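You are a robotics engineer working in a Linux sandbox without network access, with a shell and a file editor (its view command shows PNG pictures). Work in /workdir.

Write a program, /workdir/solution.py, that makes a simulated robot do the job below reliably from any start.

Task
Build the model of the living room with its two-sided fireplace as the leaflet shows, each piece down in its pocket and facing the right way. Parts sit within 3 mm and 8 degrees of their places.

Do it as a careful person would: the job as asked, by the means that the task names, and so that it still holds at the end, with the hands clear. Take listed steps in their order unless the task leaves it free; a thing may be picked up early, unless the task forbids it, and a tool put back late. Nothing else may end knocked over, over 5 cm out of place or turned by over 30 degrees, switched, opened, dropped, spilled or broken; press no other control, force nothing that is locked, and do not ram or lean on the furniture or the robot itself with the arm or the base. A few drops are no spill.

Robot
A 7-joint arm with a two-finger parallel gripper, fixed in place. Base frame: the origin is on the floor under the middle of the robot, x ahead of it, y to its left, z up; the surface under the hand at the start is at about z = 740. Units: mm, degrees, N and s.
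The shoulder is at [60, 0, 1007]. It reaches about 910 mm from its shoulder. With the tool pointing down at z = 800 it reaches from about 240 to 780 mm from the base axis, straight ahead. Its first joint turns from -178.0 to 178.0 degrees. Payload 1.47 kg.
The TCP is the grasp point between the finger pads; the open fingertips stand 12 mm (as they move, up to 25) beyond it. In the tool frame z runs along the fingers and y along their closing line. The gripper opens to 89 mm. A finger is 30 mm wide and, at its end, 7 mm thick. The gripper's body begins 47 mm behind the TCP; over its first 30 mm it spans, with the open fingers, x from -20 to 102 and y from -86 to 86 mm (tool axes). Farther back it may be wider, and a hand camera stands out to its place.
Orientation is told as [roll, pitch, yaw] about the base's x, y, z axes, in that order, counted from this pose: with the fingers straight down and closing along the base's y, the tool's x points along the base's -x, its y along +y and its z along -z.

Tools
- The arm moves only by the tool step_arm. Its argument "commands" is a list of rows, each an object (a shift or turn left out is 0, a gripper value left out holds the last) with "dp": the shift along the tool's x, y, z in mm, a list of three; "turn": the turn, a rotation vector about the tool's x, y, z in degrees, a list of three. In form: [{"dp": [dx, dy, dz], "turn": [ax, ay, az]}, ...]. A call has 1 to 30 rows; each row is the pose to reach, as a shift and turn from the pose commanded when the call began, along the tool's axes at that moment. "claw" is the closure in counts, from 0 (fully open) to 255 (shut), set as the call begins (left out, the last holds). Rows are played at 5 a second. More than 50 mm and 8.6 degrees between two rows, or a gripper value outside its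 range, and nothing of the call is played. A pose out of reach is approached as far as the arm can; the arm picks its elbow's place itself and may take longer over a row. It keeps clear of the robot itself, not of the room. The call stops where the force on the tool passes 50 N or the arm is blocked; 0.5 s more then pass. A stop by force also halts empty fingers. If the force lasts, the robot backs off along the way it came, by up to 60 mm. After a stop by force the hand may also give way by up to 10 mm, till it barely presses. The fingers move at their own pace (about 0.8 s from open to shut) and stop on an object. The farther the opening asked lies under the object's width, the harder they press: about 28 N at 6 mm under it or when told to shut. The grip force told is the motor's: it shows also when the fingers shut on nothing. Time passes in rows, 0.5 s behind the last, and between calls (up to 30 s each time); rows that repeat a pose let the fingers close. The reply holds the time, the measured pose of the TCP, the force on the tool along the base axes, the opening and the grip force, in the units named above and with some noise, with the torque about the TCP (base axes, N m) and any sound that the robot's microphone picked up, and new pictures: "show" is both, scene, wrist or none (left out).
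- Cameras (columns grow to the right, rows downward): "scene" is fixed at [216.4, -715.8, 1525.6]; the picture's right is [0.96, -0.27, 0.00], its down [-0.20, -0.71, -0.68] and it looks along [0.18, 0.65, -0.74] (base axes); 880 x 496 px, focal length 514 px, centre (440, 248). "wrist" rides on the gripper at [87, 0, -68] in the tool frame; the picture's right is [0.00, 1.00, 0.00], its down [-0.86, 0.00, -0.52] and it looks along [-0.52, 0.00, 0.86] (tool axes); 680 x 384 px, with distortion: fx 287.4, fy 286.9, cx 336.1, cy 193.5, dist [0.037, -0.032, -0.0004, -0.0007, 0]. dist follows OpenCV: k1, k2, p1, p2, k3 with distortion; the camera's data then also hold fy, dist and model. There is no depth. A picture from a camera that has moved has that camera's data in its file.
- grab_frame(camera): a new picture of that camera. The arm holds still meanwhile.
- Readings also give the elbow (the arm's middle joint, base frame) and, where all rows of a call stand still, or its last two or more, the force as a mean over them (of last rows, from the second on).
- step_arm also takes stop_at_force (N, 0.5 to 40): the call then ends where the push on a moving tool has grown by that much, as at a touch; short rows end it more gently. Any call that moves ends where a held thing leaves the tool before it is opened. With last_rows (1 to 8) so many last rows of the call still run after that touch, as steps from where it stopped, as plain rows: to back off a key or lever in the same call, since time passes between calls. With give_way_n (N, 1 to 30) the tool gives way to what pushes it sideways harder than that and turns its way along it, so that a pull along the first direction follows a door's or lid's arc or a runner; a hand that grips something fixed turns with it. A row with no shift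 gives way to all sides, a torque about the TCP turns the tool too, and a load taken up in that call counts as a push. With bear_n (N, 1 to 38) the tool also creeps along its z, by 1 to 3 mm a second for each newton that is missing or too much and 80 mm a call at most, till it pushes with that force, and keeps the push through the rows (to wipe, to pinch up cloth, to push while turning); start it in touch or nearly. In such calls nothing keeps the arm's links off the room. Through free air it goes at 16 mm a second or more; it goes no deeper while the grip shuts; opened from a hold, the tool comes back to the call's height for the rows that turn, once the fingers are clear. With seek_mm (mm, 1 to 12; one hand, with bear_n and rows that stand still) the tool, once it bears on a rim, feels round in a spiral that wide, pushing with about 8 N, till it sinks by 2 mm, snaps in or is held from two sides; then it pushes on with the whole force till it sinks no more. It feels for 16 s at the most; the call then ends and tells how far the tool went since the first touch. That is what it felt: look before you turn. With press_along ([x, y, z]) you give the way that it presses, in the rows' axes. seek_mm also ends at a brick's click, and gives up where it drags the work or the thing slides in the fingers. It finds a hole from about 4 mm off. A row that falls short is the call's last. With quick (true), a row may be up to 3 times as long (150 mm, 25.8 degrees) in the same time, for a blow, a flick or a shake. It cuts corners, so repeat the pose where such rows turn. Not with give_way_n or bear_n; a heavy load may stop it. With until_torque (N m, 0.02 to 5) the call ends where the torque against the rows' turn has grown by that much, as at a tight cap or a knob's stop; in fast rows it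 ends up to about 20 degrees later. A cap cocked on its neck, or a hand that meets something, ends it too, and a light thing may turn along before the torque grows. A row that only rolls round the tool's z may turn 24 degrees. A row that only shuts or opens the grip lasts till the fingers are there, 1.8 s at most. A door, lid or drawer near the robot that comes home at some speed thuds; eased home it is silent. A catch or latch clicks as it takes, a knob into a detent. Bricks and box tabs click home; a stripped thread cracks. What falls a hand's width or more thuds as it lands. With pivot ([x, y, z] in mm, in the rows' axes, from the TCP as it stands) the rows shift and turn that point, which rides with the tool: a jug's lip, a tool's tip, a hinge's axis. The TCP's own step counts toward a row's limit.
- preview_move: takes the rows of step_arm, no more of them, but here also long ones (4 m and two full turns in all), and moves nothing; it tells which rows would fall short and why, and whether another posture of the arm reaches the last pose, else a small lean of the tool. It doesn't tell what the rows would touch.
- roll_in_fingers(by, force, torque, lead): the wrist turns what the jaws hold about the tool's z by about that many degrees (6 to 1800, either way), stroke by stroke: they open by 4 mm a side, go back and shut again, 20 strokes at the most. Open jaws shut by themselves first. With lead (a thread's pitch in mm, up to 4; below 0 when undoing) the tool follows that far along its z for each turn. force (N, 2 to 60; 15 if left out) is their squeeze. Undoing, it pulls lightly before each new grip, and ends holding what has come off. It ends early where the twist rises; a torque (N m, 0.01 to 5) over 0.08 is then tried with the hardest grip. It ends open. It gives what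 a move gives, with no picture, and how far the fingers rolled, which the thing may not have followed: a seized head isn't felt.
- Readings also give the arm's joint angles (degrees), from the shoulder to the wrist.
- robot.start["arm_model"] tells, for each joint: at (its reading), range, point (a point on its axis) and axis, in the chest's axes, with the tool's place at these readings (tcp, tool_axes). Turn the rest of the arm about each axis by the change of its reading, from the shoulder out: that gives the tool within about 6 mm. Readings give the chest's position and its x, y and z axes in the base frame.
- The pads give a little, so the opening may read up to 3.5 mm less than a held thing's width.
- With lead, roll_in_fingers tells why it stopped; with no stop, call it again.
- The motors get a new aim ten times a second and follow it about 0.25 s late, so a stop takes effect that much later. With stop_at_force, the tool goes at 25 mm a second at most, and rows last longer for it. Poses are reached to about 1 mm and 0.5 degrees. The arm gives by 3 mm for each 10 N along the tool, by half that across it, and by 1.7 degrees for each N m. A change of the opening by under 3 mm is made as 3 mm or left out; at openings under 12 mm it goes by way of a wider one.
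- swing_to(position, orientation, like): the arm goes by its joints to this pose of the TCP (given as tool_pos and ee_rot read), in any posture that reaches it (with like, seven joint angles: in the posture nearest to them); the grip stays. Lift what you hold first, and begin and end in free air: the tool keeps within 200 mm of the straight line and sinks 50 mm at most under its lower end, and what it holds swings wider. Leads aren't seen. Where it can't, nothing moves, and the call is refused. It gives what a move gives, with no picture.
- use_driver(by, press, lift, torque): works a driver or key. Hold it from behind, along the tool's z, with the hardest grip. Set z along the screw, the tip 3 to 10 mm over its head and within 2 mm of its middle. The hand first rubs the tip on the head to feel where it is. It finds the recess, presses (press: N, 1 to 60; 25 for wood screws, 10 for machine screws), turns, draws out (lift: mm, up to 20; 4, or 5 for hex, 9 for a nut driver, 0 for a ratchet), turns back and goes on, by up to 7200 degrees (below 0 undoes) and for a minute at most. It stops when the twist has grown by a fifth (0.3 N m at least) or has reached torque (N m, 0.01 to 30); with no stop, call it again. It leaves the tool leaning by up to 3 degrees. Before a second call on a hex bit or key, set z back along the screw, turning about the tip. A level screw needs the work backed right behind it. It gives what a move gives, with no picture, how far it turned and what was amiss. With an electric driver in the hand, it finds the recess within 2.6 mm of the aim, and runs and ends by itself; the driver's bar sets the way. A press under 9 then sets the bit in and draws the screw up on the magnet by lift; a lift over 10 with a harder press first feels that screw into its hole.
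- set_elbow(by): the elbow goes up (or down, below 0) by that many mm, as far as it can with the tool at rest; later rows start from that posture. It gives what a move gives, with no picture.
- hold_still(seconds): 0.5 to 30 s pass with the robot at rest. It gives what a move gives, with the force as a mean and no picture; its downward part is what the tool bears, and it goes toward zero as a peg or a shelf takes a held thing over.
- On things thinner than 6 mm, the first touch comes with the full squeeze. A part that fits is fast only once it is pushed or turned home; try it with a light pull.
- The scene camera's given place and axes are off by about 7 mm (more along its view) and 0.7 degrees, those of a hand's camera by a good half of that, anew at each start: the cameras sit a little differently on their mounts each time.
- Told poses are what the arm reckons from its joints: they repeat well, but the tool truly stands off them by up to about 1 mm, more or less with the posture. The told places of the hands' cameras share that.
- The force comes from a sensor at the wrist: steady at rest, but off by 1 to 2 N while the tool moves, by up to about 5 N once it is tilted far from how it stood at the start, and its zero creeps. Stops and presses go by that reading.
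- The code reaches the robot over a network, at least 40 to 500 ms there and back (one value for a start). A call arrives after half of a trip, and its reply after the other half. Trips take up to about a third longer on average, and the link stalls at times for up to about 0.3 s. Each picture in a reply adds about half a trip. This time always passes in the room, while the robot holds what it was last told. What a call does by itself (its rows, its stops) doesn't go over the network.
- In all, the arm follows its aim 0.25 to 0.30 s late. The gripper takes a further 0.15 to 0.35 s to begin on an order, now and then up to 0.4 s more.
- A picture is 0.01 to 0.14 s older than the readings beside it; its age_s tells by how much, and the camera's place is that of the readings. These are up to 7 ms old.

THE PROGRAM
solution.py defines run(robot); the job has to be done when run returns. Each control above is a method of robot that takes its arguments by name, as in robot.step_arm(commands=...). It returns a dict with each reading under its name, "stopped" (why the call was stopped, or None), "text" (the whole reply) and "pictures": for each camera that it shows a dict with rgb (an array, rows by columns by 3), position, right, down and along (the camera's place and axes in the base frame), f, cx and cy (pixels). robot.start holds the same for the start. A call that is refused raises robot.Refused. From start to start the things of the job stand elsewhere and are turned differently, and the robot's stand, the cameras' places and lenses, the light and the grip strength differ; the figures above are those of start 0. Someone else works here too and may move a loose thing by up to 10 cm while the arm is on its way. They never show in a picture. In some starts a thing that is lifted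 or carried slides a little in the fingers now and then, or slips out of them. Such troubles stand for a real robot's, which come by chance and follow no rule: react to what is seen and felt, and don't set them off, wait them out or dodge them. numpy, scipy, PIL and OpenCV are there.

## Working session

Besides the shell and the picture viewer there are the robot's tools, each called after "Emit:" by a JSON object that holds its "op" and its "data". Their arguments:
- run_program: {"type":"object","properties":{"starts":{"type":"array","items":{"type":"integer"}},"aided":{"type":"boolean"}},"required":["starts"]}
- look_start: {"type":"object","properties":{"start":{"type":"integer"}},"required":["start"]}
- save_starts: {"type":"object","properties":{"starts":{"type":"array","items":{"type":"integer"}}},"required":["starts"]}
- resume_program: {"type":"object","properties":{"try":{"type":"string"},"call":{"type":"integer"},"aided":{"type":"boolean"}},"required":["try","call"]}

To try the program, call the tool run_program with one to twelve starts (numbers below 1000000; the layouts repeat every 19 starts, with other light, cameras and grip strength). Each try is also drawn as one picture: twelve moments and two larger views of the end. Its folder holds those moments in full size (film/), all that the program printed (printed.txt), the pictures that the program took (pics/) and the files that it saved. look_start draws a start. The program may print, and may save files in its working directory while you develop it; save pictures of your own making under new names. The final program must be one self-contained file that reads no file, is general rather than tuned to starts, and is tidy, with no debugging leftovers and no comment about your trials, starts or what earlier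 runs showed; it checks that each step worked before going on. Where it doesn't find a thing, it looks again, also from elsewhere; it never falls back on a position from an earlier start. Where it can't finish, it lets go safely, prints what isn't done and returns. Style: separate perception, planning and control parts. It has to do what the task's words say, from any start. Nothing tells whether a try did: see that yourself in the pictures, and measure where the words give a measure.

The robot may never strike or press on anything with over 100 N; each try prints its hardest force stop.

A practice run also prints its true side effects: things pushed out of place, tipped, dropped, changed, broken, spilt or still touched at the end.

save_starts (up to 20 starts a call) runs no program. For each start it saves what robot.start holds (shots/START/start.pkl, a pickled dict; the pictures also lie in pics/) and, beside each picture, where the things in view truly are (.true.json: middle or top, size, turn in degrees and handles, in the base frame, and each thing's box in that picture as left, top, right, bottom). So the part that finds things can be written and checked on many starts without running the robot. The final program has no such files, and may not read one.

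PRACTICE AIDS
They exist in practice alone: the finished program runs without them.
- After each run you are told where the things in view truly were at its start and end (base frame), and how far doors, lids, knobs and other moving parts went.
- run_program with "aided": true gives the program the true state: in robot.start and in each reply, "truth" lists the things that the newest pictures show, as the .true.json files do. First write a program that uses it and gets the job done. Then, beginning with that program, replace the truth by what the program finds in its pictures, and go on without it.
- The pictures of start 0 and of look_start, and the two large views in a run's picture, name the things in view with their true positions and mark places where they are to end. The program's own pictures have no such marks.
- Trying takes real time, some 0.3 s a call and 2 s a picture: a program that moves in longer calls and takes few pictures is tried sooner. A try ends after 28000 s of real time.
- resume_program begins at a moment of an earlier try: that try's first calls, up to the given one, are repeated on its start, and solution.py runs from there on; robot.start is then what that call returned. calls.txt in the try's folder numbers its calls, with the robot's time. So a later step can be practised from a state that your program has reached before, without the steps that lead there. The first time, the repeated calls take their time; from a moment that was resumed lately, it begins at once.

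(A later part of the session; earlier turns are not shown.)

```bash
cd /workdir && cat src/f_planning.py src/g_grasping.py
```

```text
# ======================================================================================
# Planning: what is in the way, where to look from, and how to get there
# ======================================================================================

MAP_LOW, MAP_SIZE = np.array([-720, -380]), np.array([1440, 800])
MAX_LEAN = 58.0
MAX_ROLL = 190.0  # of the last joint, with what the elbow adds by swinging aside
FINGER_GAP = 5.0
MARGIN, CLEARANCE = 16, 16.0  # kept beside and above things on the way


def block_skin(block, step):
    """Points on those faces of a part of the hand that can look downward."""
    points = lattice(*[np.linspace(low, high, int(np.ceil((high - low) / step)) + 1) for low, high in block.T])
    return points[np.isclose(points[:, 0], block[0, 0]) | np.isclose(points, block[1])[:, [0, 2]].any(1)]


@cache
def hand_points(opening):
    """The hand's outline in the tool frame; the fingertips also as they stand once they have closed on a piece."""
    fingers, closed = finger_blocks(opening), finger_blocks(max(opening - 2 * FINGER_GAP - 2, 0))
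    fingers[:4, 1, 2] += closed[0, 1, 2] - fingers[0, 1, 2]
    return np.vstack([block_skin(block, 6) for block in fingers[:4]]
                     + [block_skin(block, 10) for block in (*fingers[4:], *BODY_BLOCKS)])


class Terrain:
    """The height of whatever stands on the table, on a millimetre map; what clears it can also be lifted."""

    def __init__(self, frame, bodies):
        self.to_map = shifted(inverse(frame), np.r_[0.5 - MAP_LOW, frame[2, 3]])
        x, y = np.meshgrid(*[low + np.arange(size) for low, size in zip(MAP_LOW, MAP_SIZE)], indexing="ij", sparse=True)
        behind = y - BACK_OF_WORKPLACE
        leaflet, heaps = behind * np.where(behind > 185, 10, 1.75), np.clip(3 * behind, 0, 130) * (np.abs(x) > 250)
        furniture = 600 * (np.abs(x) > 680)
        self.heights = (np.maximum(leaflet, heaps) + furniture + frame[2, 3]).astype(np.float32)
        self.add(bodies)

    def add(self, bodies):
        for body in bodies:
            points = body.points
            np.maximum.at(self.heights, self.cells(points), points[:, 2])
        self.heights = cv2.morphologyEx(self.heights, cv2.MORPH_CLOSE, np.ones((5, 5)))
        self.widened = {}

    def plus(self, body):
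        terrain = copy.copy(self)
        terrain.heights = self.heights.copy()
        terrain.add([body])
        return terrain

    def raised(self, height):
        terrain = copy.copy(self)
        terrain.heights, terrain.widened = np.maximum(self.heights, np.float32(height)), {}
        return terrain

    def cells(self, points):
        cells = np.clip(apply(self.to_map, points)[..., :2].astype(int), 0, MAP_SIZE - 1)
        return cells[..., 0], cells[..., 1]

    def heights_within(self, margin):
        """The map of the greatest height within the margin of each place."""
        if margin not in self.widened:
            kind = cv2.MORPH_ELLIPSE if margin < 10 else cv2.MORPH_RECT
            self.widened[margin] = cv2.dilate(self.heights, cv2.getStructuringElement(kind, (2 * margin + 1,) * 2))
        return self.widened[margin]

    def headroom(self, poses, points, *margins):
        """For each margin and pose, how far the points that ride with the pose stay above the terrain."""
        x, y, z = np.float32(self.to_map @ poses).transpose(1, 0, 2)[:3] @ np.float32(np.c_[points, np.ones(len(points))].T)
        cells = np.clip(x, 0, MAP_SIZE[0] - 1).astype(np.int32) * MAP_SIZE[1] + np.clip(y, 0, MAP_SIZE[1] - 1).astype(np.int32)
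        return np.array([(z - self.heights_within(margin).take(cells)).min(1) for margin in margins])

    def room_round(self, places, free):
        """How far each place is from the nearest cell of the map that is not free."""
        return ndimage.distance_transform_edt(free[::2, ::2])[tuple(np.array(self.cells(places)) // 2)] * 2


def edge_hazard(table, places):
    """From 1 upward, how likely a piece that falls at these places is to go over the table's edge or under the leaflet."""
    return 1 + ((apply(inverse(table), places)[:, 1] - 25) / 100) ** 4


def parking_spots(workplace, terrain, shape, count):
    """Level, free places for the shape, with as much room round them as can be had and well within reach."""
    places = apply(workplace.table, lattice(np.arange(-520, 521, 8), np.arange(-124, 141, 8), [0]))
    places[:, 2] = workplace.ground(places)
    level = terrain.room_round(places, cv2.morphologyEx(terrain.heights, cv2.MORPH_GRADIENT, np.ones((3, 3))) < 2)
    open_round = terrain.room_round(places, terrain.heights < workplace.table[2, 3] + PLATE_SIZE[2] + 2)
    merit = (np.minimum(level - shape.radius, 25) + 0.5 * np.minimum(open_round, 150)
             - 0.15 * np.abs(np.linalg.norm(places[:, :2], axis=1) - 500) - 8 * edge_hazard(workplace.table, places))
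    taken = workplace.plate.covers(places) | (terrain.heights[terrain.cells(places)] > places[:, 2] + 2)
    merit[taken | (level < np.linalg.norm(shape.high[:2]) + 6)] = -np.inf
    spots = []
    while len(spots) < count and np.isfinite(merit.max()):
        spots.append(places[merit.argmax()])
        merit[np.linalg.norm(places - spots[-1], axis=1) < 150] = -np.inf
    return spots


def milestones(corners):
    return np.r_[0, np.cumsum(np.linalg.norm(np.diff(corners, axis=0), axis=1) + 1e-6)]


def along(corners, shares):
    """The places at these shares of the way through the corners."""
    marks = milestones(corners)
    return np.transpose([np.interp(shares * marks[-1], marks, values) for values in np.transpose(corners)])


def glide(start, goal, step=40.0, about=0.0, via=(), via_leans=()):
    """Poses on the straight way to the goal, short enough for rows; the hand yaws by roughly the given angle."""
    (yaw, lean), (end_yaw, end_lean) = split_turn(start[:3, :3]), split_turn(goal[:3, :3])
    spin, places, leans = about + wrap(end_yaw - yaw - about), [start[:3, 3], *via, goal[:3, 3]], [lean, *via_leans, end_lean]
    count = int(max(milestones(places)[-1] / step, (abs(spin) + 1.1 * milestones(leans)[-1]) / 7.8)) + 1
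    shares, poses = np.arange(1, count + 1) / count, np.tile(np.eye(4), (count, 1, 1))
    poses[:, :3, :3], poses[:, :3, 3] = hand_turn(yaw + shares * spin, along(leans, shares)), along(places, shares)
    return list(poses)


def at_height(pose, height):
    return shifted(pose, UP * (height - pose[2, 3]))


class Navigator:
    """Finds reachable, free hand poses and the ways between them."""

    def __init__(self, kinematics, table):
        self.kinematics, self.table = kinematics, table
        self.waypoints = apply(table, lattice(np.arange(-420, 421, 70), np.arange(-125, 116, 60), [0]))

    def reaches(self, path, roll):
        """Whether the arm can follow the path when its last joint starts from that angle."""
        joints, reached = self.kinematics.solve(path)
        joints[:, 6] = np.unwrap(np.r_[roll, joints[:, 6]], period=360)[1:]
        return reached.all() and np.all(np.abs(joints[:, 6]) < MAX_ROLL) and np.all(np.abs(np.diff(joints, axis=0)) < 35)

    def ways(self, terrain, start, goal, spin, points, laden, via_leans):
        """Ways that clear the terrain, straight or by a waypoint: low, short and, if laden, far from the edge first."""
        ends, options = np.array([start[:3, 3], goal[:3, 3]]), []
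        waypoints = self.waypoints * [1, 1, 0] + UP * ends[:, 2].mean()
        detours = np.linalg.norm(waypoints[:, None] - ends, axis=2).sum(1) - np.linalg.norm(ends[1] - ends[0])
        for via in [[]] + [[waypoint] for waypoint in waypoints[np.argsort(detours)[:36 if laden else 8]]]:
            way = np.array([start] + glide(start, goal, 20 if laden else 32, spin, via, via_leans))
            needed = way[:, 2, 3] + np.maximum(CLEARANCE - terrain.headroom(way, points, MARGIN)[0], 0)
            needed = np.where(needed > way[:, 2, 3], needed, 0)
            needed = np.maximum(ndimage.maximum_filter1d(needed, 3), way[:, 2, 3])
            way[:, 2, 3] = np.minimum(np.maximum.accumulate(needed), np.maximum.accumulate(needed[::-1])[::-1])
            hazard = (way[:, 2, 3] - self.table[2, 3]) ** 2 * (edge_hazard(self.table, way[:, :3, 3]) if laden else 1)
            options.append(((milestones(way[:, :2, 3])[-1] + 150) * hazard.mean(), way))
        return [way for _, way in sorted(options, key=itemgetter(0))]

    def route(self, terrain, start, roll, goal, points, laden):
        """The best way that the arm can take, if need be with the hand upright in between; None if there is none."""
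        first, last = self.kinematics.solve([start, goal])[0]
        spin = (last[0] - first[0]) - (last[6] - roll - wrap(first[6] - roll))
        for via_leans in ([], [0 * UP]):
            for way in self.ways(terrain, start, goal, spin, points, laden, via_leans):
                path = [pose for a, b in itertools.pairwise([start, *way, goal]) for pose in glide(a, b, 26 if laden else 42)]
                if self.reaches(path, roll):
                    return path
        return None

    def viewpoint(self, terrain, camera, target, eye, preferred_yaw=None):
        """The hand pose, leaning as little as it can, that puts the camera at the eye, facing the target."""
        along = unit(target - eye)
        right = unit(np.cross(along, direction(45) + UP))
        poses = np.array([make_pose(eye, np.c_[right, np.cross(along, right), along] @ turn(UP * roll)) @ inverse(camera)
                          for roll in range(0, 360, 12)])
        cost = angle_between(poses[:, :3, 2], -UP)
        joints, usable = self.kinematics.solve(poses)
        usable &= (cost < MAX_LEAN) & (np.abs(joints[:, 6]) < 160) & (joints[:, 3] > 45)
        usable &= terrain.headroom(poses, hand_points(FULL_OPENING), MARGIN)[0] > CLEARANCE
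        if preferred_yaw is not None:
            cost += 0.1 * np.abs(wrap(heading(-poses[:, :3, 0].T) - preferred_yaw))
        return poses[np.where(usable, cost, np.inf).argmin()] if usable.any() else None

    def tour(self, terrain, camera, frame, stations, start):
        """Viewpoints, in a handy order, for rows of target x and y, bearing, angle from the vertical and distance."""
        poses = []
        for x, y, bearing, slant, distance in stations:
            target, bearing = apply(frame, [x, y, 22]), bearing + heading(frame[:3, 0])
            for swerve, share in ((0, 1), (20, 1), (-20, 1), (0, 0.6), (45, 0.8), (-45, 0.8)):
                angle = np.radians(slant * share)
                eye = target + distance * (np.sin(angle) * direction(bearing + swerve) + np.cos(angle) * UP)
                pose = self.viewpoint(terrain, camera, target, eye, bearing + 180)
                if pose is not None:
                    poses.append(pose)
                    break
        wrist = self.kinematics.solve([start] + poses)[0][:, 6]
        return [poses[i] for i in np.argsort(wrist[1:] * -np.sign(wrist[0]))]


# ======================================================================================
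# Planning: how to hold a piece, and by which moves to bring it to its place
# ======================================================================================

PAD_WIDTH, PAD_LENGTH, JAW_DEPTH = 30, 39, 45
NOTHING = -999.0


def thickness_maps(shape, axes):
    """The shape's two outer faces along the middle one of the axes, on a millimetre grid round its middle."""
    half = np.abs(axes.T) @ (shape.high - shape.middle)
    grids = [np.arange(-np.ceil(h) - 1, np.ceil(h) + 1, step) + step / 2 for h, step in zip(half, (1, 0.5, 1))]
    solid = (shape.material_at(shape.middle + lattice(*grids) @ axes.T) != AIR).reshape([len(g) for g in grids])
    faces = [np.where(solid, side * grids[1][:, None] + 0.25, NOTHING).max(1) for side in (1, -1)]
    return np.stack(faces, -1).astype(np.float32), np.array([grids[0][0], grids[2][0]])


def pad_fits(shape, axes, faces, corner, swing):
    """The grasps with the hand swung so far about its closing line, rated by where the pads touch."""
    hand = axes @ turn([0, swing, 0])
    mass, depths = (shape.centre_of_mass - shape.middle) @ hand, (shape.edges.point - shape.middle) @ hand[:, 2]
    sides, ends = mass[0] + np.arange(-24, 25, 6), np.arange(min(depths.max() - 2, depths.min() + JAW_DEPTH), depths.min() + 3, -2.5)
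    tips = lattice(sides, [0], ends)
    pad = lattice(spread(-PAD_WIDTH / 2, PAD_WIDTH / 2, 1), [0], spread(-JAW_DEPTH, 0, 1))
    between = sample(faces, ((tips[:, None] + pad) @ turn([0, swing, 0]).T)[..., [2, 0]] - corner[::-1], cv2.INTER_NEAREST)
    outer = between.max(1)
    touch = (between > outer[:, None] - 0.9).all(-1) & (pad[:, 2] > -PAD_LENGTH)
    width, area = outer.sum(1), np.maximum(touch.sum(1), 1)
    centre = touch @ pad / area[:, None]
    spreads = np.sqrt(np.maximum(touch @ pad ** 2 / area[:, None] - centre ** 2, 0.01))[:, [0, 2]]
    tips[:, 1] = (outer[:, 0] - outer[:, 1]) / 2
    cost = (10 / np.linalg.norm(spreads, axis=1) + 3 / spreads.min(1) + np.linalg.norm((tips + centre - mass) * [1, 0.7, 0.3], axis=1) / 10
            + (centre[:, 0] / 7) ** 2 + (3 / np.minimum(centre[:, 2], -0.5)) ** 2 + (centre[:, 2] / 30) ** 2)
    good = (width > 3) & (width < FULL_OPENING - 2 * FINGER_GAP) & (area > 15) & (cost < 12)
    places = shape.middle + (tips[good] - UP * tip_length(width[good])[:, None]) @ hand.T
    poses = [make_pose(place, hand @ turn(UP * flip)) for place in places for flip in (0, 180)]
    return Samples(pose=np.reshape(poses, (-1, 4, 4)), width=np.repeat(width[good], 2), cost=np.repeat(cost[good], 2))


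@cache
def grasps(shape, from_above):
    """Ways to hold the shape: the tool's pose in its axes, the width held, and a cost for a weak hold."""
    found = []
    for axes in (np.eye(3), turn(UP * 90), turn([90, 0, 0]))[:3 - from_above]:
        if shape.folds or abs(axes[0, 1]) < 0.5:
            faces, corner = thickness_maps(shape, axes)
            found += [pad_fits(shape, axes, faces, corner, swing) for swing in (range(135, 226, 15) if from_above else range(0, 360, 15))]
    return Samples.joined(found)


def twins(shape, pose):
    """The poses in which the shape looks the same; for a round one, some of them."""
    if shape.folds:
        return np.array([pose @ flat_pose(0, 0, 0, 360 / shape.folds * i) for i in range(shape.folds)])
    if abs(pose[2, 2]) < 0.9:
        return np.array([pose @ flat_pose(0, 0, 0, heading(pose[2, :2]))])
    return np.array([pose @ flat_pose(0, 0, 0, spin) for spin in range(0, 360, 18)])


def opening_for(width):
    return min(2 * round(width / 2 + FINGER_GAP), FULL_OPENING)


def lean_cost(tools):
    return (angle_between(tools[..., :3, 2], -UP) / 32) ** 2


@dataclass
class Transfer:
    """One move of a piece: the tool's pose in its axes, the width held, and its poses before and after."""

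    piece: Body
    grasp: np.ndarray
    width: float
    source: np.ndarray
    target: np.ndarray
    cost: float
    remainder: float = 0.0  # the cost of the moves that have to follow
    step: Step = None  # the step that it completes, if any

    @property
    def total(self):
        return self.cost + self.remainder


def cheapest(transfers):
    return min((t for t in transfers if t and np.isfinite(t.total)), key=lambda transfer: transfer.total, default=None)


def first_of(transfers):
    return next(filter(None, transfers), None)


class GraspPlanner:
    """Chooses the grasps that bring one piece to a pose, setting it down in between if need be."""

    def __init__(self, kinematics, camera, workplace, shunned, piece, ignored):
        self.kinematics, self.camera, self.workplace, self.shunned = kinematics, camera, workplace, shunned
        self.piece, self.shape = piece, piece.shape
        self.terrain = Terrain(workplace.table, workplace.bodies(piece, *ignored))

    def room_costs(self, pose, tools, widths):
        """What speaks against the hand at each of these poses, round the piece at its pose, for lack of room."""
        costs, openings = np.empty(len(tools)), np.array([opening_for(width) for width in widths])
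        with_piece = self.terrain.plus(Body(self.shape, pose))
        for opening in np.unique(openings):
            points, these = hand_points(opening), np.flatnonzero(openings == opening)
            for rows in np.array_split(these, len(these) // 200 + 1):
                room = self.terrain.headroom(tools[rows], points, 2, 4, 7, 12)
                tight = [2, 0.8, 0.3] @ (room[1:] < 1.5) + 1.5 * np.exp((1.5 - room[0].clip(0)) / 2)
                costs[rows] = np.where(with_piece.headroom(tools[rows], points, 2)[0] > 1.5, tight, np.inf)
        eyes = (tools @ self.camera)[:, :3, 3]
        sights = eyes[:, None] + (apply(pose, self.shape.middle) - eyes)[:, None] * np.linspace(0.1, 0.9, 17)[:, None]
        return costs + 2 * (sights[..., 2] < self.terrain.heights[self.terrain.cells(sights)]).any(1)

    def reach_costs(self, tools):
        """What speaks against the arm's posture at these poses and above them."""
        _, kinds, kind_of = np.unique(np.round(tools[:, :3] * [20, 20, 20, 0.08]), True, True, axis=0)
        joints, reached = self.kinematics.solve(tools[kinds])
        reached &= self.kinematics.solve([shifted(tool, 70 * UP) for tool in tools[kinds]])[1]
        wrists = self.kinematics.forward(joints)[1][:, 5]
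        reached &= wrists[:, 2] > self.terrain.heights_within(WRIST_RADIUS)[self.terrain.cells(wrists)] + WRIST_RADIUS
        elbow, _, wrist, roll = np.abs(joints[:, 3:]).T
        costs = 2 * (42 / elbow) ** 6 + (15 / wrist) ** 2 + (roll / 160) ** 6 + 8 * (roll > 162)
        return np.where(reached, costs, np.inf)[kind_of.ravel()]

    def rate(self, pose, options):
        """For each grasp, its least cost with the piece so placed, and the twin of the pose that gives it."""
        poses = twins(self.shape, pose)
        tools = poses[:, None] @ options.pose
        usable = (np.abs(tools[..., 2, 1]) < 0.65) & (angle_between(tools[..., :3, 2], -UP) < MAX_LEAN + 5)
        costs = np.where(usable, lean_cost(tools) + 8 * tools[..., 2, 1] ** 2, np.inf)
        for failed in self.shunned:
            costs += 3 * (np.linalg.norm((tools - failed)[..., :3, :] * [1, 1, 1, 0.03], axis=(-2, -1)) < 0.6)
        if usable.any():
            costs[usable] += self.room_costs(pose, tools[usable], np.broadcast_to(options.width, usable.shape)[usable])
        usable = np.isfinite(costs)
        if usable.any():
            costs[usable] += self.reach_costs(tools[usable])
        return Samples(cost=costs.min(0), pose=poses[costs.argmin(0)])

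    def link(self, options, source, target, remainder=0.0):
        costs = options.cost + source.cost + target.cost
        best = costs.argmin()
        return Transfer(self.piece, options.pose[best], options.width[best], source.pose[best], target.pose[best], costs[best], remainder)

    def direct(self, target):
        """The cheapest single transfer of the upright piece, or None."""
        source, options = self.piece.pose, grasps(self.shape, True)
        bound = options.cost + sum(lean_cost(twins(self.shape, pose)[0] @ options.pose) for pose in (source, target))
        order, best = np.argsort(bound), None
        for first in range(0, len(order), 80):
            if best and best.cost < bound[order[first]] + 1:
                break
            some = options.where(order[first:first + 80])
            best = cheapest([self.link(some, self.rate(source, some), self.rate(target, some)), best])
        return best

    def stops(self, rests, terrain):
        """Poses in which the piece may be set down on the way."""
        spots = parking_spots(self.workplace, terrain, self.shape, 2)
        return [flat_pose(*spot, yaw + heading(spot) + 45 * count) @ rest for rest in rests for count, spot in enumerate(spots)
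                for yaw in (range(0, 360, 90) if self.shape.folds or not upright(rest) else [0])]

    def indirect(self, target, rests):
        """The first transfer of the cheapest chain by way of such rests; the last starts from an upright one."""
        options = grasps(self.shape, all(upright(pose) for pose in (self.piece.pose, *rests)))
        start, goal = self.rate(self.piece.pose, options), self.rate(target, options)
        stops = self.stops(rests, self.terrain)
        if not stops or np.isinf(start.cost.min() + goal.cost.min()):
            return None
        rated = [self.rate(pose, options) for pose in stops]
        onward = np.array([self.link(options, stop, goal).cost + 3 if upright(pose) else np.inf for pose, stop in zip(stops, rated)])
        hops = np.array([[(options.cost + a.cost + b.cost).min() + 3 for b in rated] for a in rated])
        for _ in range(2):
            onward = np.minimum(onward, (hops + onward).min(1))
        return cheapest(self.link(options, start, stop, remainder) for stop, remainder in zip(rated, onward))

    def toward(self, step):
        """The next transfer on the piece's way to the step's place, or None."""
        target = self.workplace.place(step)
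        best = self.direct(target) if upright(self.piece.pose) else None
        if best:
            best.step = step
        for rests, enough in ((self.shape.rests[:1], 14), (self.shape.rests, 30)):
            if not best or best.total > enough:
                best = cheapest([best, self.indirect(target, rests)])
        return best

    def aside(self):
        """A transfer to a free spot at some distance, or None."""
        standing = upright(self.piece.pose)
        stops = self.stops(self.shape.rests[:1 if standing else None], self.terrain.plus(self.piece))
        options = grasps(self.shape, standing)
        start = self.rate(self.piece.pose, options)
        return cheapest(self.link(options, start, self.rate(stop, options), 4 * (not upright(stop))) for stop in stops)

    def put_by(self, grasp, width):
        """A free pose for the piece that is already so held, or None."""
        options = Samples(pose=grasp[None], width=np.array([width]), cost=np.zeros(1))
        rated = [self.rate(stop, options) for stop in self.stops(self.shape.rests[:1], self.terrain)]
        transfer = cheapest(self.link(options, stop, stop) for stop in rated)
        return transfer and transfer.target


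def next_transfer(planner, workplace, step):
    """What to move next: strays off the plate, then the step's own piece, or else a piece that hems these in."""
    placed = Body(SHAPES[step.kind], workplace.place(step))
    strays = [piece for piece in sorted(workplace.loose, key=lambda piece: -piece.middle[2])
              if piece is workplace.hemmed_in or workplace.plate.covers(piece.middle) or piece.stands_over(placed)]
    candidates = [piece for piece in workplace.loose if piece.kind == step.kind and set(strays) <= {piece}]

    def useful(ignored):
        return (cheapest(planner(piece, ignored).toward(step) for piece in candidates)
                or first_of(planner(piece, ignored).aside() for piece in strays))

    best = useful([])
    if best or not (candidates or strays):
        return best
    crowded = np.array([body.middle for body in strays or (placed, *candidates)])
    movable = workplace.loose + [piece for built, piece in workplace.built.items() if not workplace.burdens(built)]
    distances = {piece: np.linalg.norm(crowded - piece.middle, axis=1).min() for piece in movable if piece not in strays + candidates}
    neighbours = sorted((piece for piece in distances if distances[piece] < 150),
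                        key=lambda piece: (piece not in workplace.loose, distances[piece]))
    for count in range(1, len(neighbours) + 1):
        if freed := useful(neighbours[:count]):
            workplace.hemmed_in = freed.piece
            return first_of(planner(piece).aside() for piece in reversed(neighbours[:count]))
    return None
```

```bash
cd /workdir && cat dev/log.py dev/topple.py dev/cfg.py brief.py build.py; cat src/b_kit.py
```

```text
import pickle, traceback, time
LOG, CALLS = [], []
def note(what, **kw): LOG.append(dict(what=what, call=len(CALLS), cpu=time.process_time(), **kw))
class Proxy:
    def __init__(self, robot):
        self._r = robot; self.start = robot.start; self.Refused = robot.Refused
    def __getattr__(self, name):
        f = getattr(self._r, name)
        def g(**kw):
            t0=time.time()
            try: r = f(**kw)
            except self.Refused as e: note('refused', kw=kw, why=str(e)); raise
            s = dict(r); s['wall']=(t0,time.time()); s['pictures'] = {c: {k: v for k, v in p.items() if k != 'rgb'} for c, p in (r.get('pictures') or {}).items()}
            CALLS.append((name, kw, s)); return r
        return g
_run = run
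def run(robot):
    try: _run(Proxy(robot))
    except Exception: print(len(CALLS), ' '.join(l.strip() for l in traceback.format_exc().splitlines() if 'File' in l or l[0]!=' ')[-260:], CALLS[-1][2]['stopped'])
    finally: pickle.dump((LOG, CALLS, robot.start), open('log.pkl', 'wb'))
def run(robot):
    R=Proxy(robot); B=Builder(R); S=B.scout; arm=S.arm
    rng=np.random.default_rng(int(abs(robot.start['tool_pos'][1]*10+robot.start['pictures']['wrist']['f']*100))+SEED)
    todo=set(ALWAYS)|set(rng.choice([k for k in SHAPES if k not in ALWAYS],EXTRA,replace=False))
    advance=B.advance
    def topple(step):
        W=S.workplace
        tr=step.kind in todo and step.kind not in W.missing() and next_transfer(B.planner,W,step)
        if not tr or not tr.step: return advance(step)
        todo.remove(step.kind);piece=tr.piece;P=B.planner(piece);H=Handler(S,P,tr)
        try:
            H.take(False)
            best=None
            for _ in range(25):
                at=rng.choice(parking_spots(W,P.terrain,piece.shape,3))
                if rng.random()<WILD:
                    at=piece.middle+rng.uniform(.2,1)*(tr.target[:3,3]-piece.middle);at[2]=W.ground(at)
                    if apply(inverse(W.table),at)[1]<-70: continue
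                axis=rng.choice([0,0,180,180,90,270])+rng.uniform(-20,20)
                pose=make_pose(at,turn(UP*rng.uniform(0,360))@turn(direction(axis)*rng.uniform(58,75)))
                hover=H.above(H.terrain,pose@inverse(H.grip),H.load_points,-50)
                path=S.navigator.route(H.terrain,arm.pose,arm.roll,hover,H.load_points,True)
                h=Body(piece.shape,hover@H.grip).points[:,2].min()-at[2]
                if path and np.isfinite(P.reach_costs(hover[None])[0]) and (not best or h<best[0]): best=h,path,hover
                if best and best[0]<45: break
            if not best: raise Setback('no way')
            h,path,hover=best
            arm.follow(path+[shifted(hover,-8*UP)]); arm.open(min(H.opening+14,88)); arm.follow(glide(arm.pose,shifted(arm.pose@make_pose([0,0,-20]),60*UP)))
        except Setback as e:
            print('topple',piece.kind,e); arm.let_go(W.ground(arm.pose[:3,3]))
        note('setback',why='TOPPLED '+piece.kind)
        W.loose.remove(piece);B.just_looked=True;S.look_about()
    B.advance=topple
    try: B.build();print('built')
    except Exception: print(traceback.format_exc()[-400:])
    finally: pickle.dump((LOG, CALLS, robot.start), open('log.pkl', 'wb'))
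SEED,ALWAYS,EXTRA,WILD=0,('television','fire'),6,0
from show import *
for r in sys.argv[1:]:
    d,LOG,CALLS,st=load(r);print('==',r,len(CALLS));out=[];plain=0
    for e in LOG:
        w=e['what'];c=e['call']
        if w=='plan': out.append(f"[{c} {e['kind'][:7]}{'' if e['final'] else '>park'}"+(f" lean{e['lean']:.0f}" if e['lean']>20 else '')+']')
        if w=='setback' and c>20: out.append(f"\n  {c} SETBACK {e['why']}")
        if w=='candidate' and e['taken'] and c>40: out.append(f"FOUND({e['kind']} {e['credit']:.2f} tilt{angle_between(e['pose'][:3,2],UP):.0f} {apply(inverse(ev(LOG,'stock',c)['table']),apply(e['pose'],SHAPES[e['kind']].middle)).round()})")
        if w=='searched' and e['missing']: out.append(f"MISSING {e['missing']}")
        if w=='seated' and e['amount']>30 and (e['seated']<.33 or e['displaced']): out.append(f"UNSEATED?({c} {e['kind']} n{e['views']} a{e['amount']:.0f} s{e['seated']:.2f} f{e['free']:.2f} r{e['raised']:.1f} {e['off'].round(1)})")
        if w=='gone' and e['amount']>20 and e['credit']<.28: out.append(f"GONE?({c} {e['kind']} a{e['amount']:.0f} {e['credit']:.2f})")
        if w=='sight' and e['credit']<.3: out.append(f"SIGHT({c} {e['credit']:.2f})")
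        if w=='held' and (e['slid']>e['kept']+.08 or e['kept']<.5): out.append(f"SLID({c} {e['kept']:.2f}>{e['slid']:.2f} {e['by'][[0,2,4]].round(1)})")
        if w=='insert' and e['left']>1.4: out.append(f"LEFT({c} {e['left']:.1f})")
    print(' '.join(out))
import glob,sys
s=''.join(open(f).read() for f in sorted(glob.glob('/workdir/src/*.py')))
if len(sys.argv)==1: s=''.join(l for l in s.splitlines(True) if '# DEBUG' not in l)
for f in sys.argv[1:]: s+='\n\n'+open(f).read()
open('/workdir/solution.py','w').write(s.rstrip()+'\n')
# ======================================================================================
# The kit: each piece stands on its origin, and its front, if it has one, looks along -y
# ======================================================================================

(AIR, WOOD, POCKET, STONE, BLACK, CORK, TAUPE, TAN, WHITE, BIRCH, SCREEN, GREEN, CREAM, CUSHION, WALNUT,
 LOGS, FLAME, RED, SHADE, BRASS, LEAF, NAVY, GLASS, LAWN, FELT, LAMINATE) = range(26)


# How each material's upper faces look in the light that gives the plate its colour here.
PAINTS = {WOOD: [(190, 156, 110)], POCKET: [(93, 81, 73)], STONE: [(141, 135, 127)], BLACK: [(60, 60, 59)],
          CORK: [(172, 124, 77)], TAUPE: [(161, 142, 119)], TAN: [(180, 133, 88)], WHITE: [(215, 211, 203)],
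          BIRCH: [(199, 164, 119)], GREEN: [(130, 156, 84)],
          SCREEN: [(160, 185, 212), (170, 134, 107), (190, 212, 240), (195, 155, 125), (205, 213, 218)],
          CREAM: [(200, 186, 155)], CUSHION: [(140, 66, 48)], WALNUT: [(89, 68, 57)],
          LOGS: [(89, 68, 57), (118, 78, 50)], FLAME: [(205, 122, 52), (165, 102, 56)],
          RED: [(165, 66, 58), (128, 70, 65)], SHADE: [(168, 91, 61)], BRASS: [(160, 122, 48)], LEAF: [(78, 108, 66)],
          GLASS: [(150, 178, 200), (125, 152, 153), (115, 150, 108), (205, 208, 202)], NAVY: [(62, 69, 84)],
          LAWN: [(88, 112, 62)], FELT: [(125, 124, 121)], LAMINATE: [(171, 172, 161)]}


def flame(y, tip):
    return Lathe(FLAME, [(3.8, 16), (4.9, 19), (0.3, tip)], (0, y))


SHAPES = {
    "hearth": Shape(Box(STONE, 44, 84, (0, 16)), Box(AIR, 19, 29, (12, 16)),
                    Box(AIR, 31, (21.5, 34.5), (12, 16)), Box(AIR, 31, (-34.5, -21.5), (12, 16))),
    "fire": Shape(Box(LOGS, 18, 28, (0, 16)), flame(-8.5, 26), flame(0, 30), flame(8.5, 26)),
    "firebox": Shape(Box(BLACK, 30, 68, (0, 46)), Box(AIR, 30, 44, (0, 36)), Box(BLACK, 14, 30, (46, 63))),
    "mantel": Shape(Box(CORK, 42, 78, (0, 10)), Box(AIR, 15, 31, (0, 10))),
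    "chimney": Shape(Box(TAUPE, 32, 64, (0, 46)), Box(AIR, 15, 31, (0, 8))),
    "corner": Shape(Box(TAN, 42, 42, (0, 20), 1), Box(TAN, 42, (11, 21), (20, 42), 1.5),
                    Box(TAN, (11, 21), (-21, 11), (20, 42), 1.5), Box(TAN, (-20.8, 11), (-20.8, 11), (20, 24), 2)),
    "seat": Shape(Box(TAN, 42, 42, (0, 20), 1), Box(TAN, 42, (11, 21), (20, 42), 1.5),
                  Box(TAN, 41.6, (-20.8, 11), (20, 24), 2)),
    "coffee table": Shape(Box(WHITE, 36, 52, (0, 8), 1), Box(BLACK, 14, 30, (8, 14)), Box(WHITE, 36, 52, (14, 24), 1)),
    "media unit": Shape(Box(WHITE, 104, 26, (0, 19)), Box(BIRCH, 104, 26, (19, 26)), Box(AIR, 33, 17, (22, 26))),
    "television": Shape(Box(BLACK, 32, 16, (0, 7)), Box(BLACK, 64, 7, (7, 45)), Box(SCREEN, 59, (-3.5, -2), (9.5, 42.5))),
    "armchair": Shape(Box(CREAM, 36, 38, (0, 23)), Box(CREAM, 36, (10, 19), (23, 52), 1.5),
                      Box(CREAM, (12, 18), (-19, 10), (23, 34), 1.5), Box(CREAM, (-18, -12), (-19, 10), (23, 34), 1.5),
                      Box(CUSHION, 21, (3, 10), (23, 40), 2.5)),
    "ottoman": Shape(Lathe(GREEN, [(13.5, 0), (13.5, 21.2), (12, 24.1), (0.5, 25.2)])),
    "pedestal": Shape(Lathe(WALNUT, [(14, 0), (14, 7), (6, 8), (4, 14), (4, 31), (20, 31), (20, 40)]),
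                      Lathe(AIR, [(8, 36), (8, 40)])),
    "vase": Shape(Lathe(RED, [(7.2, 0), (7.2, 6.3), (8.7, 9.3), (9.9, 16.5), (10.1, 22), (7.6, 26.3), (8, 28)])),
    "window": Shape(Box(WHITE, 104, 26, (0, 24)), Box(WHITE, 104, (3, 13), (24, 76)), Box(LAWN, 98.5, (-12.5, 3), (24, 26.5), 1.5),
                    *[Box(GLASS, (x - 14, x + 14), (3, 4), (26.5, 70)) for x in (-32.6, 0, 32.6)]),
    "lamp": Shape(Lathe(BRASS, [(12.7, 0), (12.7, 7), (2.7, 8), (2.7, 54)]), Lathe(SHADE, [(13, 54), (11.4, 74)])),
    "plant": Shape(Lathe(NAVY, [(12, 0), (12, 23), (10, 24)]), Lathe(LEAF, [(8.5, 24), (12, 28.5), (13.3, 37), (9, 48.5), (0.5, 55)])),
}

TABLE_HEIGHT = 740.0  # roughly; the pictures tell it exactly
PLATE_SIZE = np.array([340.0, 250.0, 20.0])
POCKET_DEPTH = 5.0
BACK_OF_WORKPLACE = 170.0  # farther behind the plate's middle stand the leaflet, the wall and other things

# The pockets' middles and sizes, with x to the right and y upward as in the leaflet's view from above.
POCKETS = [((25, 0), (45, 85)), ((-138, -93), (43, 43)), ((-138, -46), (43, 43)), ((-91, -93), (43, 43)),
           ((-98, 98), (105, 27)), ((-66, -12), (37, 53)), ((138, 42), (39, 37)), ((138, -80), (39, 37)),
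           ((104, 100), (105, 27)), ((82, 42), (28,)), ((82, -80), (28,)), ((132, -19), (29,)),
           ((-14, -96), (27,)), ((-4, 98), (25,))]


def pocket(material, middle, size, low, high):
    if len(size) == 1:
        return Lathe(material, [(size[0] / 2, low), (size[0] / 2, high)], middle)
    return Box(material, *[(m - s / 2, m + s / 2) for m, s in zip(middle, size)], (low, high))


PLATE = Shape(Box(WOOD, *PLATE_SIZE[:2], (-PLATE_SIZE[2], 0)),
              Box(POCKET, *(PLATE_SIZE[:2] - 8), (-POCKET_DEPTH - 2, -POCKET_DEPTH)),
              *[pocket(AIR, middle, size, -POCKET_DEPTH, 0) for middle, size in POCKETS], step=3.0)
TABLE_TOP = Shape(Box(LAMINATE, 1200, (-215, BACK_OF_WORKPLACE + 20), (-20, 0)), step=4.0)  # its free part, round the plate's middle
TRAY_FLOOR = 5.0
TRAY = Shape(Box(WOOD, 239.5, 329.5, (0, 10.5)), Box(FELT, 226.5, 316.5, (4, TRAY_FLOOR)),
             Box(AIR, 226.5, 316.5, (TRAY_FLOOR, 10.5)), step=3.0)


@dataclass(eq=False)
class Step:
    """A piece's place: on the plate or on an earlier step's piece, and how deep it goes in."""

    kind: str
    x: float = 0.0
    y: float = 0.0
    yaw: float = 0.0
    on: str = "plate"
    floor: float = -POCKET_DEPTH
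    depth: float = POCKET_DEPTH

    @property
    def place(self):
        return flat_pose(self.x, self.y, self.floor, self.yaw)


LEAFLET = [
    Step("hearth", 25, 0), Step("fire", on="hearth", floor=12, depth=4), Step("firebox", on="hearth", floor=12, depth=4),
    Step("mantel", on="firebox", floor=46, depth=17), Step("chimney", on="firebox", floor=56, depth=7),
    Step("corner", -138, -93, 180), Step("seat", -138, -46, 90), Step("seat", -91, -93, 180),
    Step("media unit", -98, 98), Step("coffee table", -66, -12), Step("television", on="media unit", floor=22, depth=4),
    Step("armchair", 138, 42, -90), Step("armchair", 138, -80, -90), Step("ottoman", 82, 42), Step("ottoman", 82, -80),
    Step("pedestal", 132, -19), Step("vase", on="pedestal", floor=36, depth=4),
    Step("window", 104, 100), Step("lamp", -14, -96), Step("plant", -4, 98),
]
```

```bash
cd /workdir && export OMP_NUM_THREADS=1 OPENBLAS_NUM_THREADS=1 && python3 build.py dev/log.py && python3 -c "import solution" && cp -r src src_v3 && echo ok
```

```text
ok
```

Emit:
{"op": "run_program", "data": {"starts": [101,102,103,104,105,106]}}

```text
start 101: the program ran to its end; ended at 975 s after 326 calls; force stops 0; side effects: none; picture: runs/022_start101/film.png
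truly, at the start (base frame, mm): model hearth middle [175.0, 611.0, 753.0], turned 51.0 degrees; model log fire middle [-35.0, 574.0, 760.0], turned -107.0 degrees; model firebox middle [573.0, 265.0, 776.0], turned 46.0 degrees; model mantel middle [523.0, 203.0, 750.0], turned 50.0 degrees; model chimney middle [713.0, 241.0, 768.0], turned -109.0 degrees; model sofa corner middle [-73.0, 632.0, 761.0], turned 51.0 degrees; model sofa seat middle [29.0, 544.0, 766.0], turned -138.0 degrees; model sofa seat middle [139.0, 533.0, 766.0], turned -45.0 degrees; model coffee table middle [87.0, 686.0, 757.0], turned 45.0 degrees; model media unit middle [152.0, 731.0, 758.0], turned -39.0 degrees; model television middle [756.0, 181.0, 762.0], turned -123.0 degrees; model ottoman middle [89.0, 474.0, 758.0], turned -41.0 degrees; model ottoman middle [447.0, 166.0, 758.0], turned -145.0 degrees; model armchair middle [50.0, 629.0, 771.0], turned -124.0 degrees; model armchair middle [562.0, 75.0, 771.0], turned -23.0 degrees; model pedestal table middle [600.0, 175.0, 765.0], turned 157.0 degrees
truly, at the end (base frame, mm): model hearth middle [377.0, 395.0, 763.0], turned -41.0 degrees; model log fire middle [377.0, 395.0, 782.0], turned 139.0 degrees; model firebox middle [377.0, 395.0, 798.0], turned 140.0 degrees; model mantel middle [377.0, 395.0, 818.0], turned 139.0 degrees; model chimney middle [377.0, 395.0, 846.0], turned -40.0 degrees; model sofa corner middle [193.0, 430.0, 776.0], turned -40.0 degrees; model sofa seat middle [224.0, 465.0, 776.0], turned -131.0 degrees; model sofa seat middle [228.0, 399.0, 776.0], turned -41.0 degrees; model coffee table middle [300.0, 445.0, 767.0], turned 139.0 degrees; model media unit middle [348.0, 549.0, 768.0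], turned -40.0 degrees; model television middle [349.0, 549.0, 799.0], turned -40.0 degrees; model ottoman middle [448.0, 389.0, 768.0], turned -103.0 degrees; model ottoman middle [368.0, 296.0, 768.0], turned 38.0 degrees; model armchair middle [491.0, 353.0, 781.0], turned 49.0 degrees; model armchair middle [410.0, 260.0, 781.0], turned 49.0 degrees; model pedestal table middle [446.0, 310.0, 775.0], turned -167.0 degrees
hearth: the piece is not where it was; looking again
The model is built.

start 102: the program ran to its end; ended at 894 s after 312 calls; force stops 0; side effects: none; picture: runs/022_start102/film.png
truly, at the start (base frame, mm): model hearth middle [127.0, 595.0, 753.0], turned 53.0 degrees; model log fire middle [52.0, 556.0, 760.0], turned 90.0 degrees; model firebox middle [564.0, 262.0, 776.0], turned 76.0 degrees; model mantel middle [508.0, 188.0, 750.0], turned 52.0 degrees; model chimney middle [705.0, 228.0, 768.0], turned 54.0 degrees; model sofa corner middle [-71.0, 548.0, 766.0], turned -36.0 degrees; model sofa seat middle [-13.0, 500.0, 766.0], turned -42.0 degrees; model sofa seat middle [94.0, 516.0, 766.0], turned -43.0 degrees; model coffee table middle [37.0, 667.0, 757.0], turned 47.0 degrees; model media unit middle [101.0, 714.0, 758.0], turned -37.0 degrees; model television middle [678.0, 167.0, 767.0], turned 74.0 degrees; model ottoman middle [46.0, 454.0, 758.0], turned -39.0 degrees; model ottoman middle [474.0, 119.0, 758.0], turned -69.0 degrees; model armchair middle [-22.0, 609.0, 771.0], turned -34.0 degrees; model armchair middle [561.0, 45.0, 771.0], turned 45.0 degrees; model pedestal table middle [575.0, 134.0, 765.0], turned -39.0 degrees
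truly, at the end (base frame, mm): model hearth middle [337.0, 385.0, 763.0], turned -39.0 degrees; model log fire middle [337.0, 385.0, 782.0], turned -39.0 degrees; model firebox middle [336.0, 385.0, 798.0], turned 141.0 degrees; model mantel middle [336.0, 385.0, 818.0], turned 141.0 degrees; model chimney middle [336.0, 385.0, 846.0], turned 142.0 degrees; model sofa corner middle [152.0, 414.0, 776.0], turned -39.0 degrees; model sofa seat middle [188.0, 385.0, 776.0], turned -39.0 degrees; model sofa seat middle [181.0, 451.0, 776.0], turned -129.0 degrees; model coffee table middle [258.0, 433.0, 767.0], turned 141.0 degrees; model media unit middle [303.0, 538.0, 768.0], turned -39.0 degrees; model television middle [304.0, 538.0, 799.0], turned -39.0 degrees; model ottoman middle [408.0, 382.0, 768.0], turned -159.0 degrees; model ottoman middle [331.0, 287.0, 768.0], turned 109.0 degrees; model armchair middle [374.0, 252.0, 781.0], turned 51.0 degrees; model armchair middle [451.0, 347.0, 781.0], turned 52.0 degrees; model pedestal table middle [409.0, 304.0, 775.0], turned 14.0 degrees
The model is built.

start 103: the program ran to its end; ended at 1128 s after 364 calls; force stops 0; side effects: none; picture: runs/022_start103/film.png
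truly, at the start (base frame, mm): model hearth middle [494.0, 144.0, 753.0], turned -1.0 degrees; model log fire middle [436.0, 173.0, 760.0], turned 166.0 degrees; model firebox middle [439.0, -405.0, 776.0], turned -134.0 degrees; model mantel middle [349.0, -410.0, 750.0], turned 173.0 degrees; model chimney middle [481.0, -541.0, 768.0], turned -6.0 degrees; model sofa corner middle [342.0, 278.0, 766.0], turned -90.0 degrees; model sofa seat middle [335.0, 203.0, 766.0], turned -96.0 degrees; model sofa seat middle [411.0, 125.0, 766.0], turned -97.0 degrees; model coffee table middle [497.0, 238.0, 757.0], turned 30.0 degrees; model media unit middle [576.0, 234.0, 758.0], turned -91.0 degrees; model television middle [425.0, -512.0, 767.0], turned 70.0 degrees; model ottoman middle [333.0, 128.0, 758.0], turned -93.0 degrees; model ottoman middle [269.0, -431.0, 758.0], turned 122.0 degrees; model armchair middle [420.0, 273.0, 771.0], turned -88.0 degrees; model armchair middle [262.0, -572.0, 771.0], turned 169.0 degrees; model pedestal table middle [258.0, -506.0, 765.0], turned -74.0 degrees
truly, at the end (base frame, mm): model hearth middle [441.0, -163.0, 763.0], turned -95.0 degrees; model log fire middle [441.0, -163.0, 782.0], turned 85.0 degrees; model firebox middle [441.0, -163.0, 798.0], turned -95.0 degrees; model mantel middle [441.0, -163.0, 818.0], turned -95.0 degrees; model chimney middle [441.0, -163.0, 846.0], turned 85.0 degrees; model sofa corner middle [363.0, 8.0, 776.0], turned -95.0 degrees; model sofa seat middle [360.0, -39.0, 776.0], turned -95.0 degrees; model sofa seat middle [411.0, 4.0, 776.0], turned 174.0 degrees; model coffee table middle [438.0, -71.0, 767.0], turned 85.0 degrees; model media unit middle [550.0, -49.0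, 768.0], turned 84.0 degrees; model television middle [550.0, -49.0, 799.0], turned -96.0 degrees; model ottoman middle [357.0, -212.0, 768.0], turned 149.0 degrees; model ottoman middle [478.0, -223.0, 768.0], turned 148.0 degrees; model armchair middle [473.0, -279.0, 781.0], turned -5.0 degrees; model armchair middle [351.0, -268.0, 781.0], turned -5.0 degrees; model pedestal table middle [413.0, -268.0, 775.0], turned -79.0 degrees
armchair: the piece slipped in the fingers or out of them; looking again
pedestal: the piece has turned in the fingers; looking again
The model is built.

start 104: the program ran to its end; ended at 850 s after 301 calls; force stops 0; side effects: none; picture: runs/022_start104/film.png
truly, at the start (base frame, mm): model hearth middle [219.0, 544.0, 753.0], turned 52.0 degrees; model log fire middle [101.0, 524.0, 760.0], turned -177.0 degrees; model firebox middle [596.0, 147.0, 776.0], turned 41.0 degrees; model mantel middle [540.0, 90.0, 750.0], turned 45.0 degrees; model chimney middle [741.0, 106.0, 768.0], turned 47.0 degrees; model sofa corner middle [20.0, 501.0, 766.0], turned -37.0 degrees; model sofa seat middle [76.0, 452.0, 766.0], turned -43.0 degrees; model sofa seat middle [184.0, 465.0, 766.0], turned -44.0 degrees; model coffee table middle [155.0, 629.0, 757.0], turned -128.0 degrees; model media unit middle [195.0, 663.0, 758.0], turned -38.0 degrees; model television middle [743.0, 16.0, 762.0], turned 49.0 degrees; model ottoman middle [147.0, 387.0, 758.0], turned 92.0 degrees; model ottoman middle [462.0, 53.0, 758.0], turned -79.0 degrees; model armchair middle [130.0, 576.0, 771.0], turned -43.0 degrees; model armchair middle [577.0, -59.0, 771.0], turned 38.0 degrees; model pedestal table middle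 [625.0, -13.0, 765.0], turned -86.0 degrees
truly, at the end (base frame, mm): model hearth middle [412.0, 293.0, 763.0], turned -46.0 degrees; model log fire middle [413.0, 292.0, 782.0], turned 134.0 degrees; model firebox middle [412.0, 293.0, 798.0], turned -46.0 degrees; model mantel middle [412.0, 293.0, 818.0], turned 134.0 degrees; model chimney middle [413.0, 293.0, 846.0], turned -46.0 degrees; model sofa corner middle [232.0, 345.0, 776.0], turned -46.0 degrees; model sofa seat middle [265.0, 312.0, 776.0], turned -46.0 degrees; model sofa seat middle [266.0, 378.0, 776.0], turned -136.0 degrees; model coffee table middle [340.0, 350.0, 767.0], turned -46.0 degrees; model media unit middle [397.0, 449.0, 768.0], turned -46.0 degrees; model television middle [397.0, 449.0, 799.0], turned 134.0 degrees; model ottoman middle [395.0, 196.0, 768.0], turned 109.0 degrees; model ottoman middle [483.0, 281.0, 768.0], turned -53.0 degrees; model armchair middle [434.0, 156.0, 781.0], turned 44.0 degrees; model armchair middle [521.0, 241.0, 781.0], turned 44.0 degrees; model pedestal table middle [473.0, 203.0, 775.0], turned -49.0 degrees
The model is built.

start 105: the program ran to its end; ended at 912 s after 311 calls; force stops 0; side effects: none; picture: runs/022_start105/film.png
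truly, at the start (base frame, mm): model hearth middle [176.0, 583.0, 753.0], turned 46.0 degrees; model log fire middle [94.0, 577.0, 760.0], turned 20.0 degrees; model firebox middle [550.0, 188.0, 776.0], turned 39.0 degrees; model mantel middle [495.0, 143.0, 750.0], turned -1.0 degrees; model chimney middle [693.0, 142.0, 768.0], turned 45.0 degrees; model sofa corner middle [-26.0, 563.0, 766.0], turned -43.0 degrees; model sofa seat middle [25.0, 508.0, 766.0], turned -49.0 degrees; model sofa seat middle [154.0, 517.0, 766.0], turned 135.0 degrees; model coffee table middle [97.0, 666.0, 757.0], turned 40.0 degrees; model media unit middle [166.0, 704.0, 758.0], turned -44.0 degrees; model television middle [629.0, 101.0, 767.0], turned -52.0 degrees; model ottoman middle [90.0, 476.0, 758.0], turned 75.0 degrees; model ottoman middle [424.0, 91.0, 758.0], turned -48.0 degrees; model armchair middle [31.0, 617.0, 771.0], turned -41.0 degrees; model armchair middle [508.0, 0.0, 771.0], turned -97.0 degrees; model pedestal table middle [550.0, 69.0, 765.0], turned -48.0 degrees
truly, at the end (base frame, mm): model hearth middle [371.0, 341.0, 763.0], turned -48.0 degrees; model log fire middle [372.0, 341.0, 782.0], turned -48.0 degrees; model firebox middle [372.0, 341.0, 798.0], turned 133.0 degrees; model mantel middle [372.0, 341.0, 818.0], turned -47.0 degrees; model chimney middle [372.0, 341.0, 846.0], turned 133.0 degrees; model sofa corner middle [193.0, 399.0, 776.0], turned -48.0 degrees; model sofa seat middle [228.0, 431.0, 776.0], turned -138.0 degrees; model sofa seat middle [224.0, 364.0, 776.0], turned -48.0 degrees; model coffee table middle [301.0, 400.0, 767.0], turned 132.0 degrees; model media unit middle [362.0, 497.0, 768.0], turned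 -48.0 degrees; model television middle [362.0, 497.0, 799.0], turned -47.0 degrees; model ottoman middle [441.0, 327.0, 768.0], turned -32.0 degrees; model ottoman middle [350.0, 245.0, 768.0], turned 68.0 degrees; model armchair middle [388.0, 203.0, 781.0], turned 42.0 degrees; model armchair middle [478.0, 285.0, 781.0], turned 43.0 degrees; model pedestal table middle [429.0, 248.0, 775.0], turned -6.0 degrees
The model is built.

start 106: the program ran to its end; ended at 898 s after 316 calls; force stops 0; side effects: none; picture: runs/022_start106/film.png
truly, at the start (base frame, mm): model hearth middle [480.0, 317.0, 753.0], turned -90.0 degrees; model log fire middle [471.0, 452.0, 755.0], turned 91.0 degrees; model firebox middle [425.0, -444.0, 774.0], turned 23.0 degrees; model mantel middle [433.0, -264.0, 750.0], turned 4.0 degrees; model chimney middle [592.0, -398.0, 768.0], turned -72.0 degrees; model sofa corner middle [321.0, 386.0, 766.0], turned -84.0 degrees; model sofa seat middle [323.0, 311.0, 766.0], turned -90.0 degrees; model sofa seat middle [395.0, 238.0, 766.0], turned 125.0 degrees; model coffee table middle [481.0, 384.0, 757.0], turned -1.0 degrees; model media unit middle [558.0, 368.0, 758.0], turned -85.0 degrees; model television middle [527.0, -328.0, 767.0], turned 1.0 degrees; model ottoman middle [329.0, 236.0, 758.0], turned -87.0 degrees; model ottoman middle [335.0, -245.0, 758.0], turned 98.0 degrees; model armchair middle [399.0, 390.0, 771.0], turned -82.0 degrees; model armchair middle [362.0, -400.0, 771.0], turned -3.0 degrees; model pedestal table middle [457.0, -363.0, 765.0], turned -14.0 degrees
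truly, at the end (base frame, mm): model hearth middle [470.0, -28.0, 763.0], turned 93.0 degrees; model log fire middle [470.0, -28.0, 782.0], turned -87.0 degrees; model firebox middle [470.0, -28.0, 798.0], turned -88.0 degrees; model mantel middle [470.0, -27.0, 818.0], turned 92.0 degrees; model chimney middle [470.0, -28.0, 846.0], turned -88.0 degrees; model sofa corner middle [369.0, 130.0, 776.0], turned -87.0 degrees; model sofa seat middle [416.0, 133.0, 776.0], turned -177.0 degrees; model sofa seat middle [371.0, 84.0, 776.0], turned -87.0 degrees; model coffee table middle [453.0, 64.0, 767.0], turned 93.0 degrees; model media unit middle [562.0, 101.0, 768.0], turned -87.0 degrees; model television middle [562.0, 101.0, 799.0], turned 93.0 degrees; model ottoman middle [515.0, -82.0, 768.0], turned 142.0 degrees; model ottoman middle [394.0, -88.0, 768.0], turned -164.0 degrees; model armchair middle [396.0, -144.0, 781.0], turned 3.0 degrees; model armchair middle [518.0, -137.0, 781.0], turned 3.0 degrees; model pedestal table middle [457.0, -135.0, 775.0], turned 2.0 degrees
The model is built.
```

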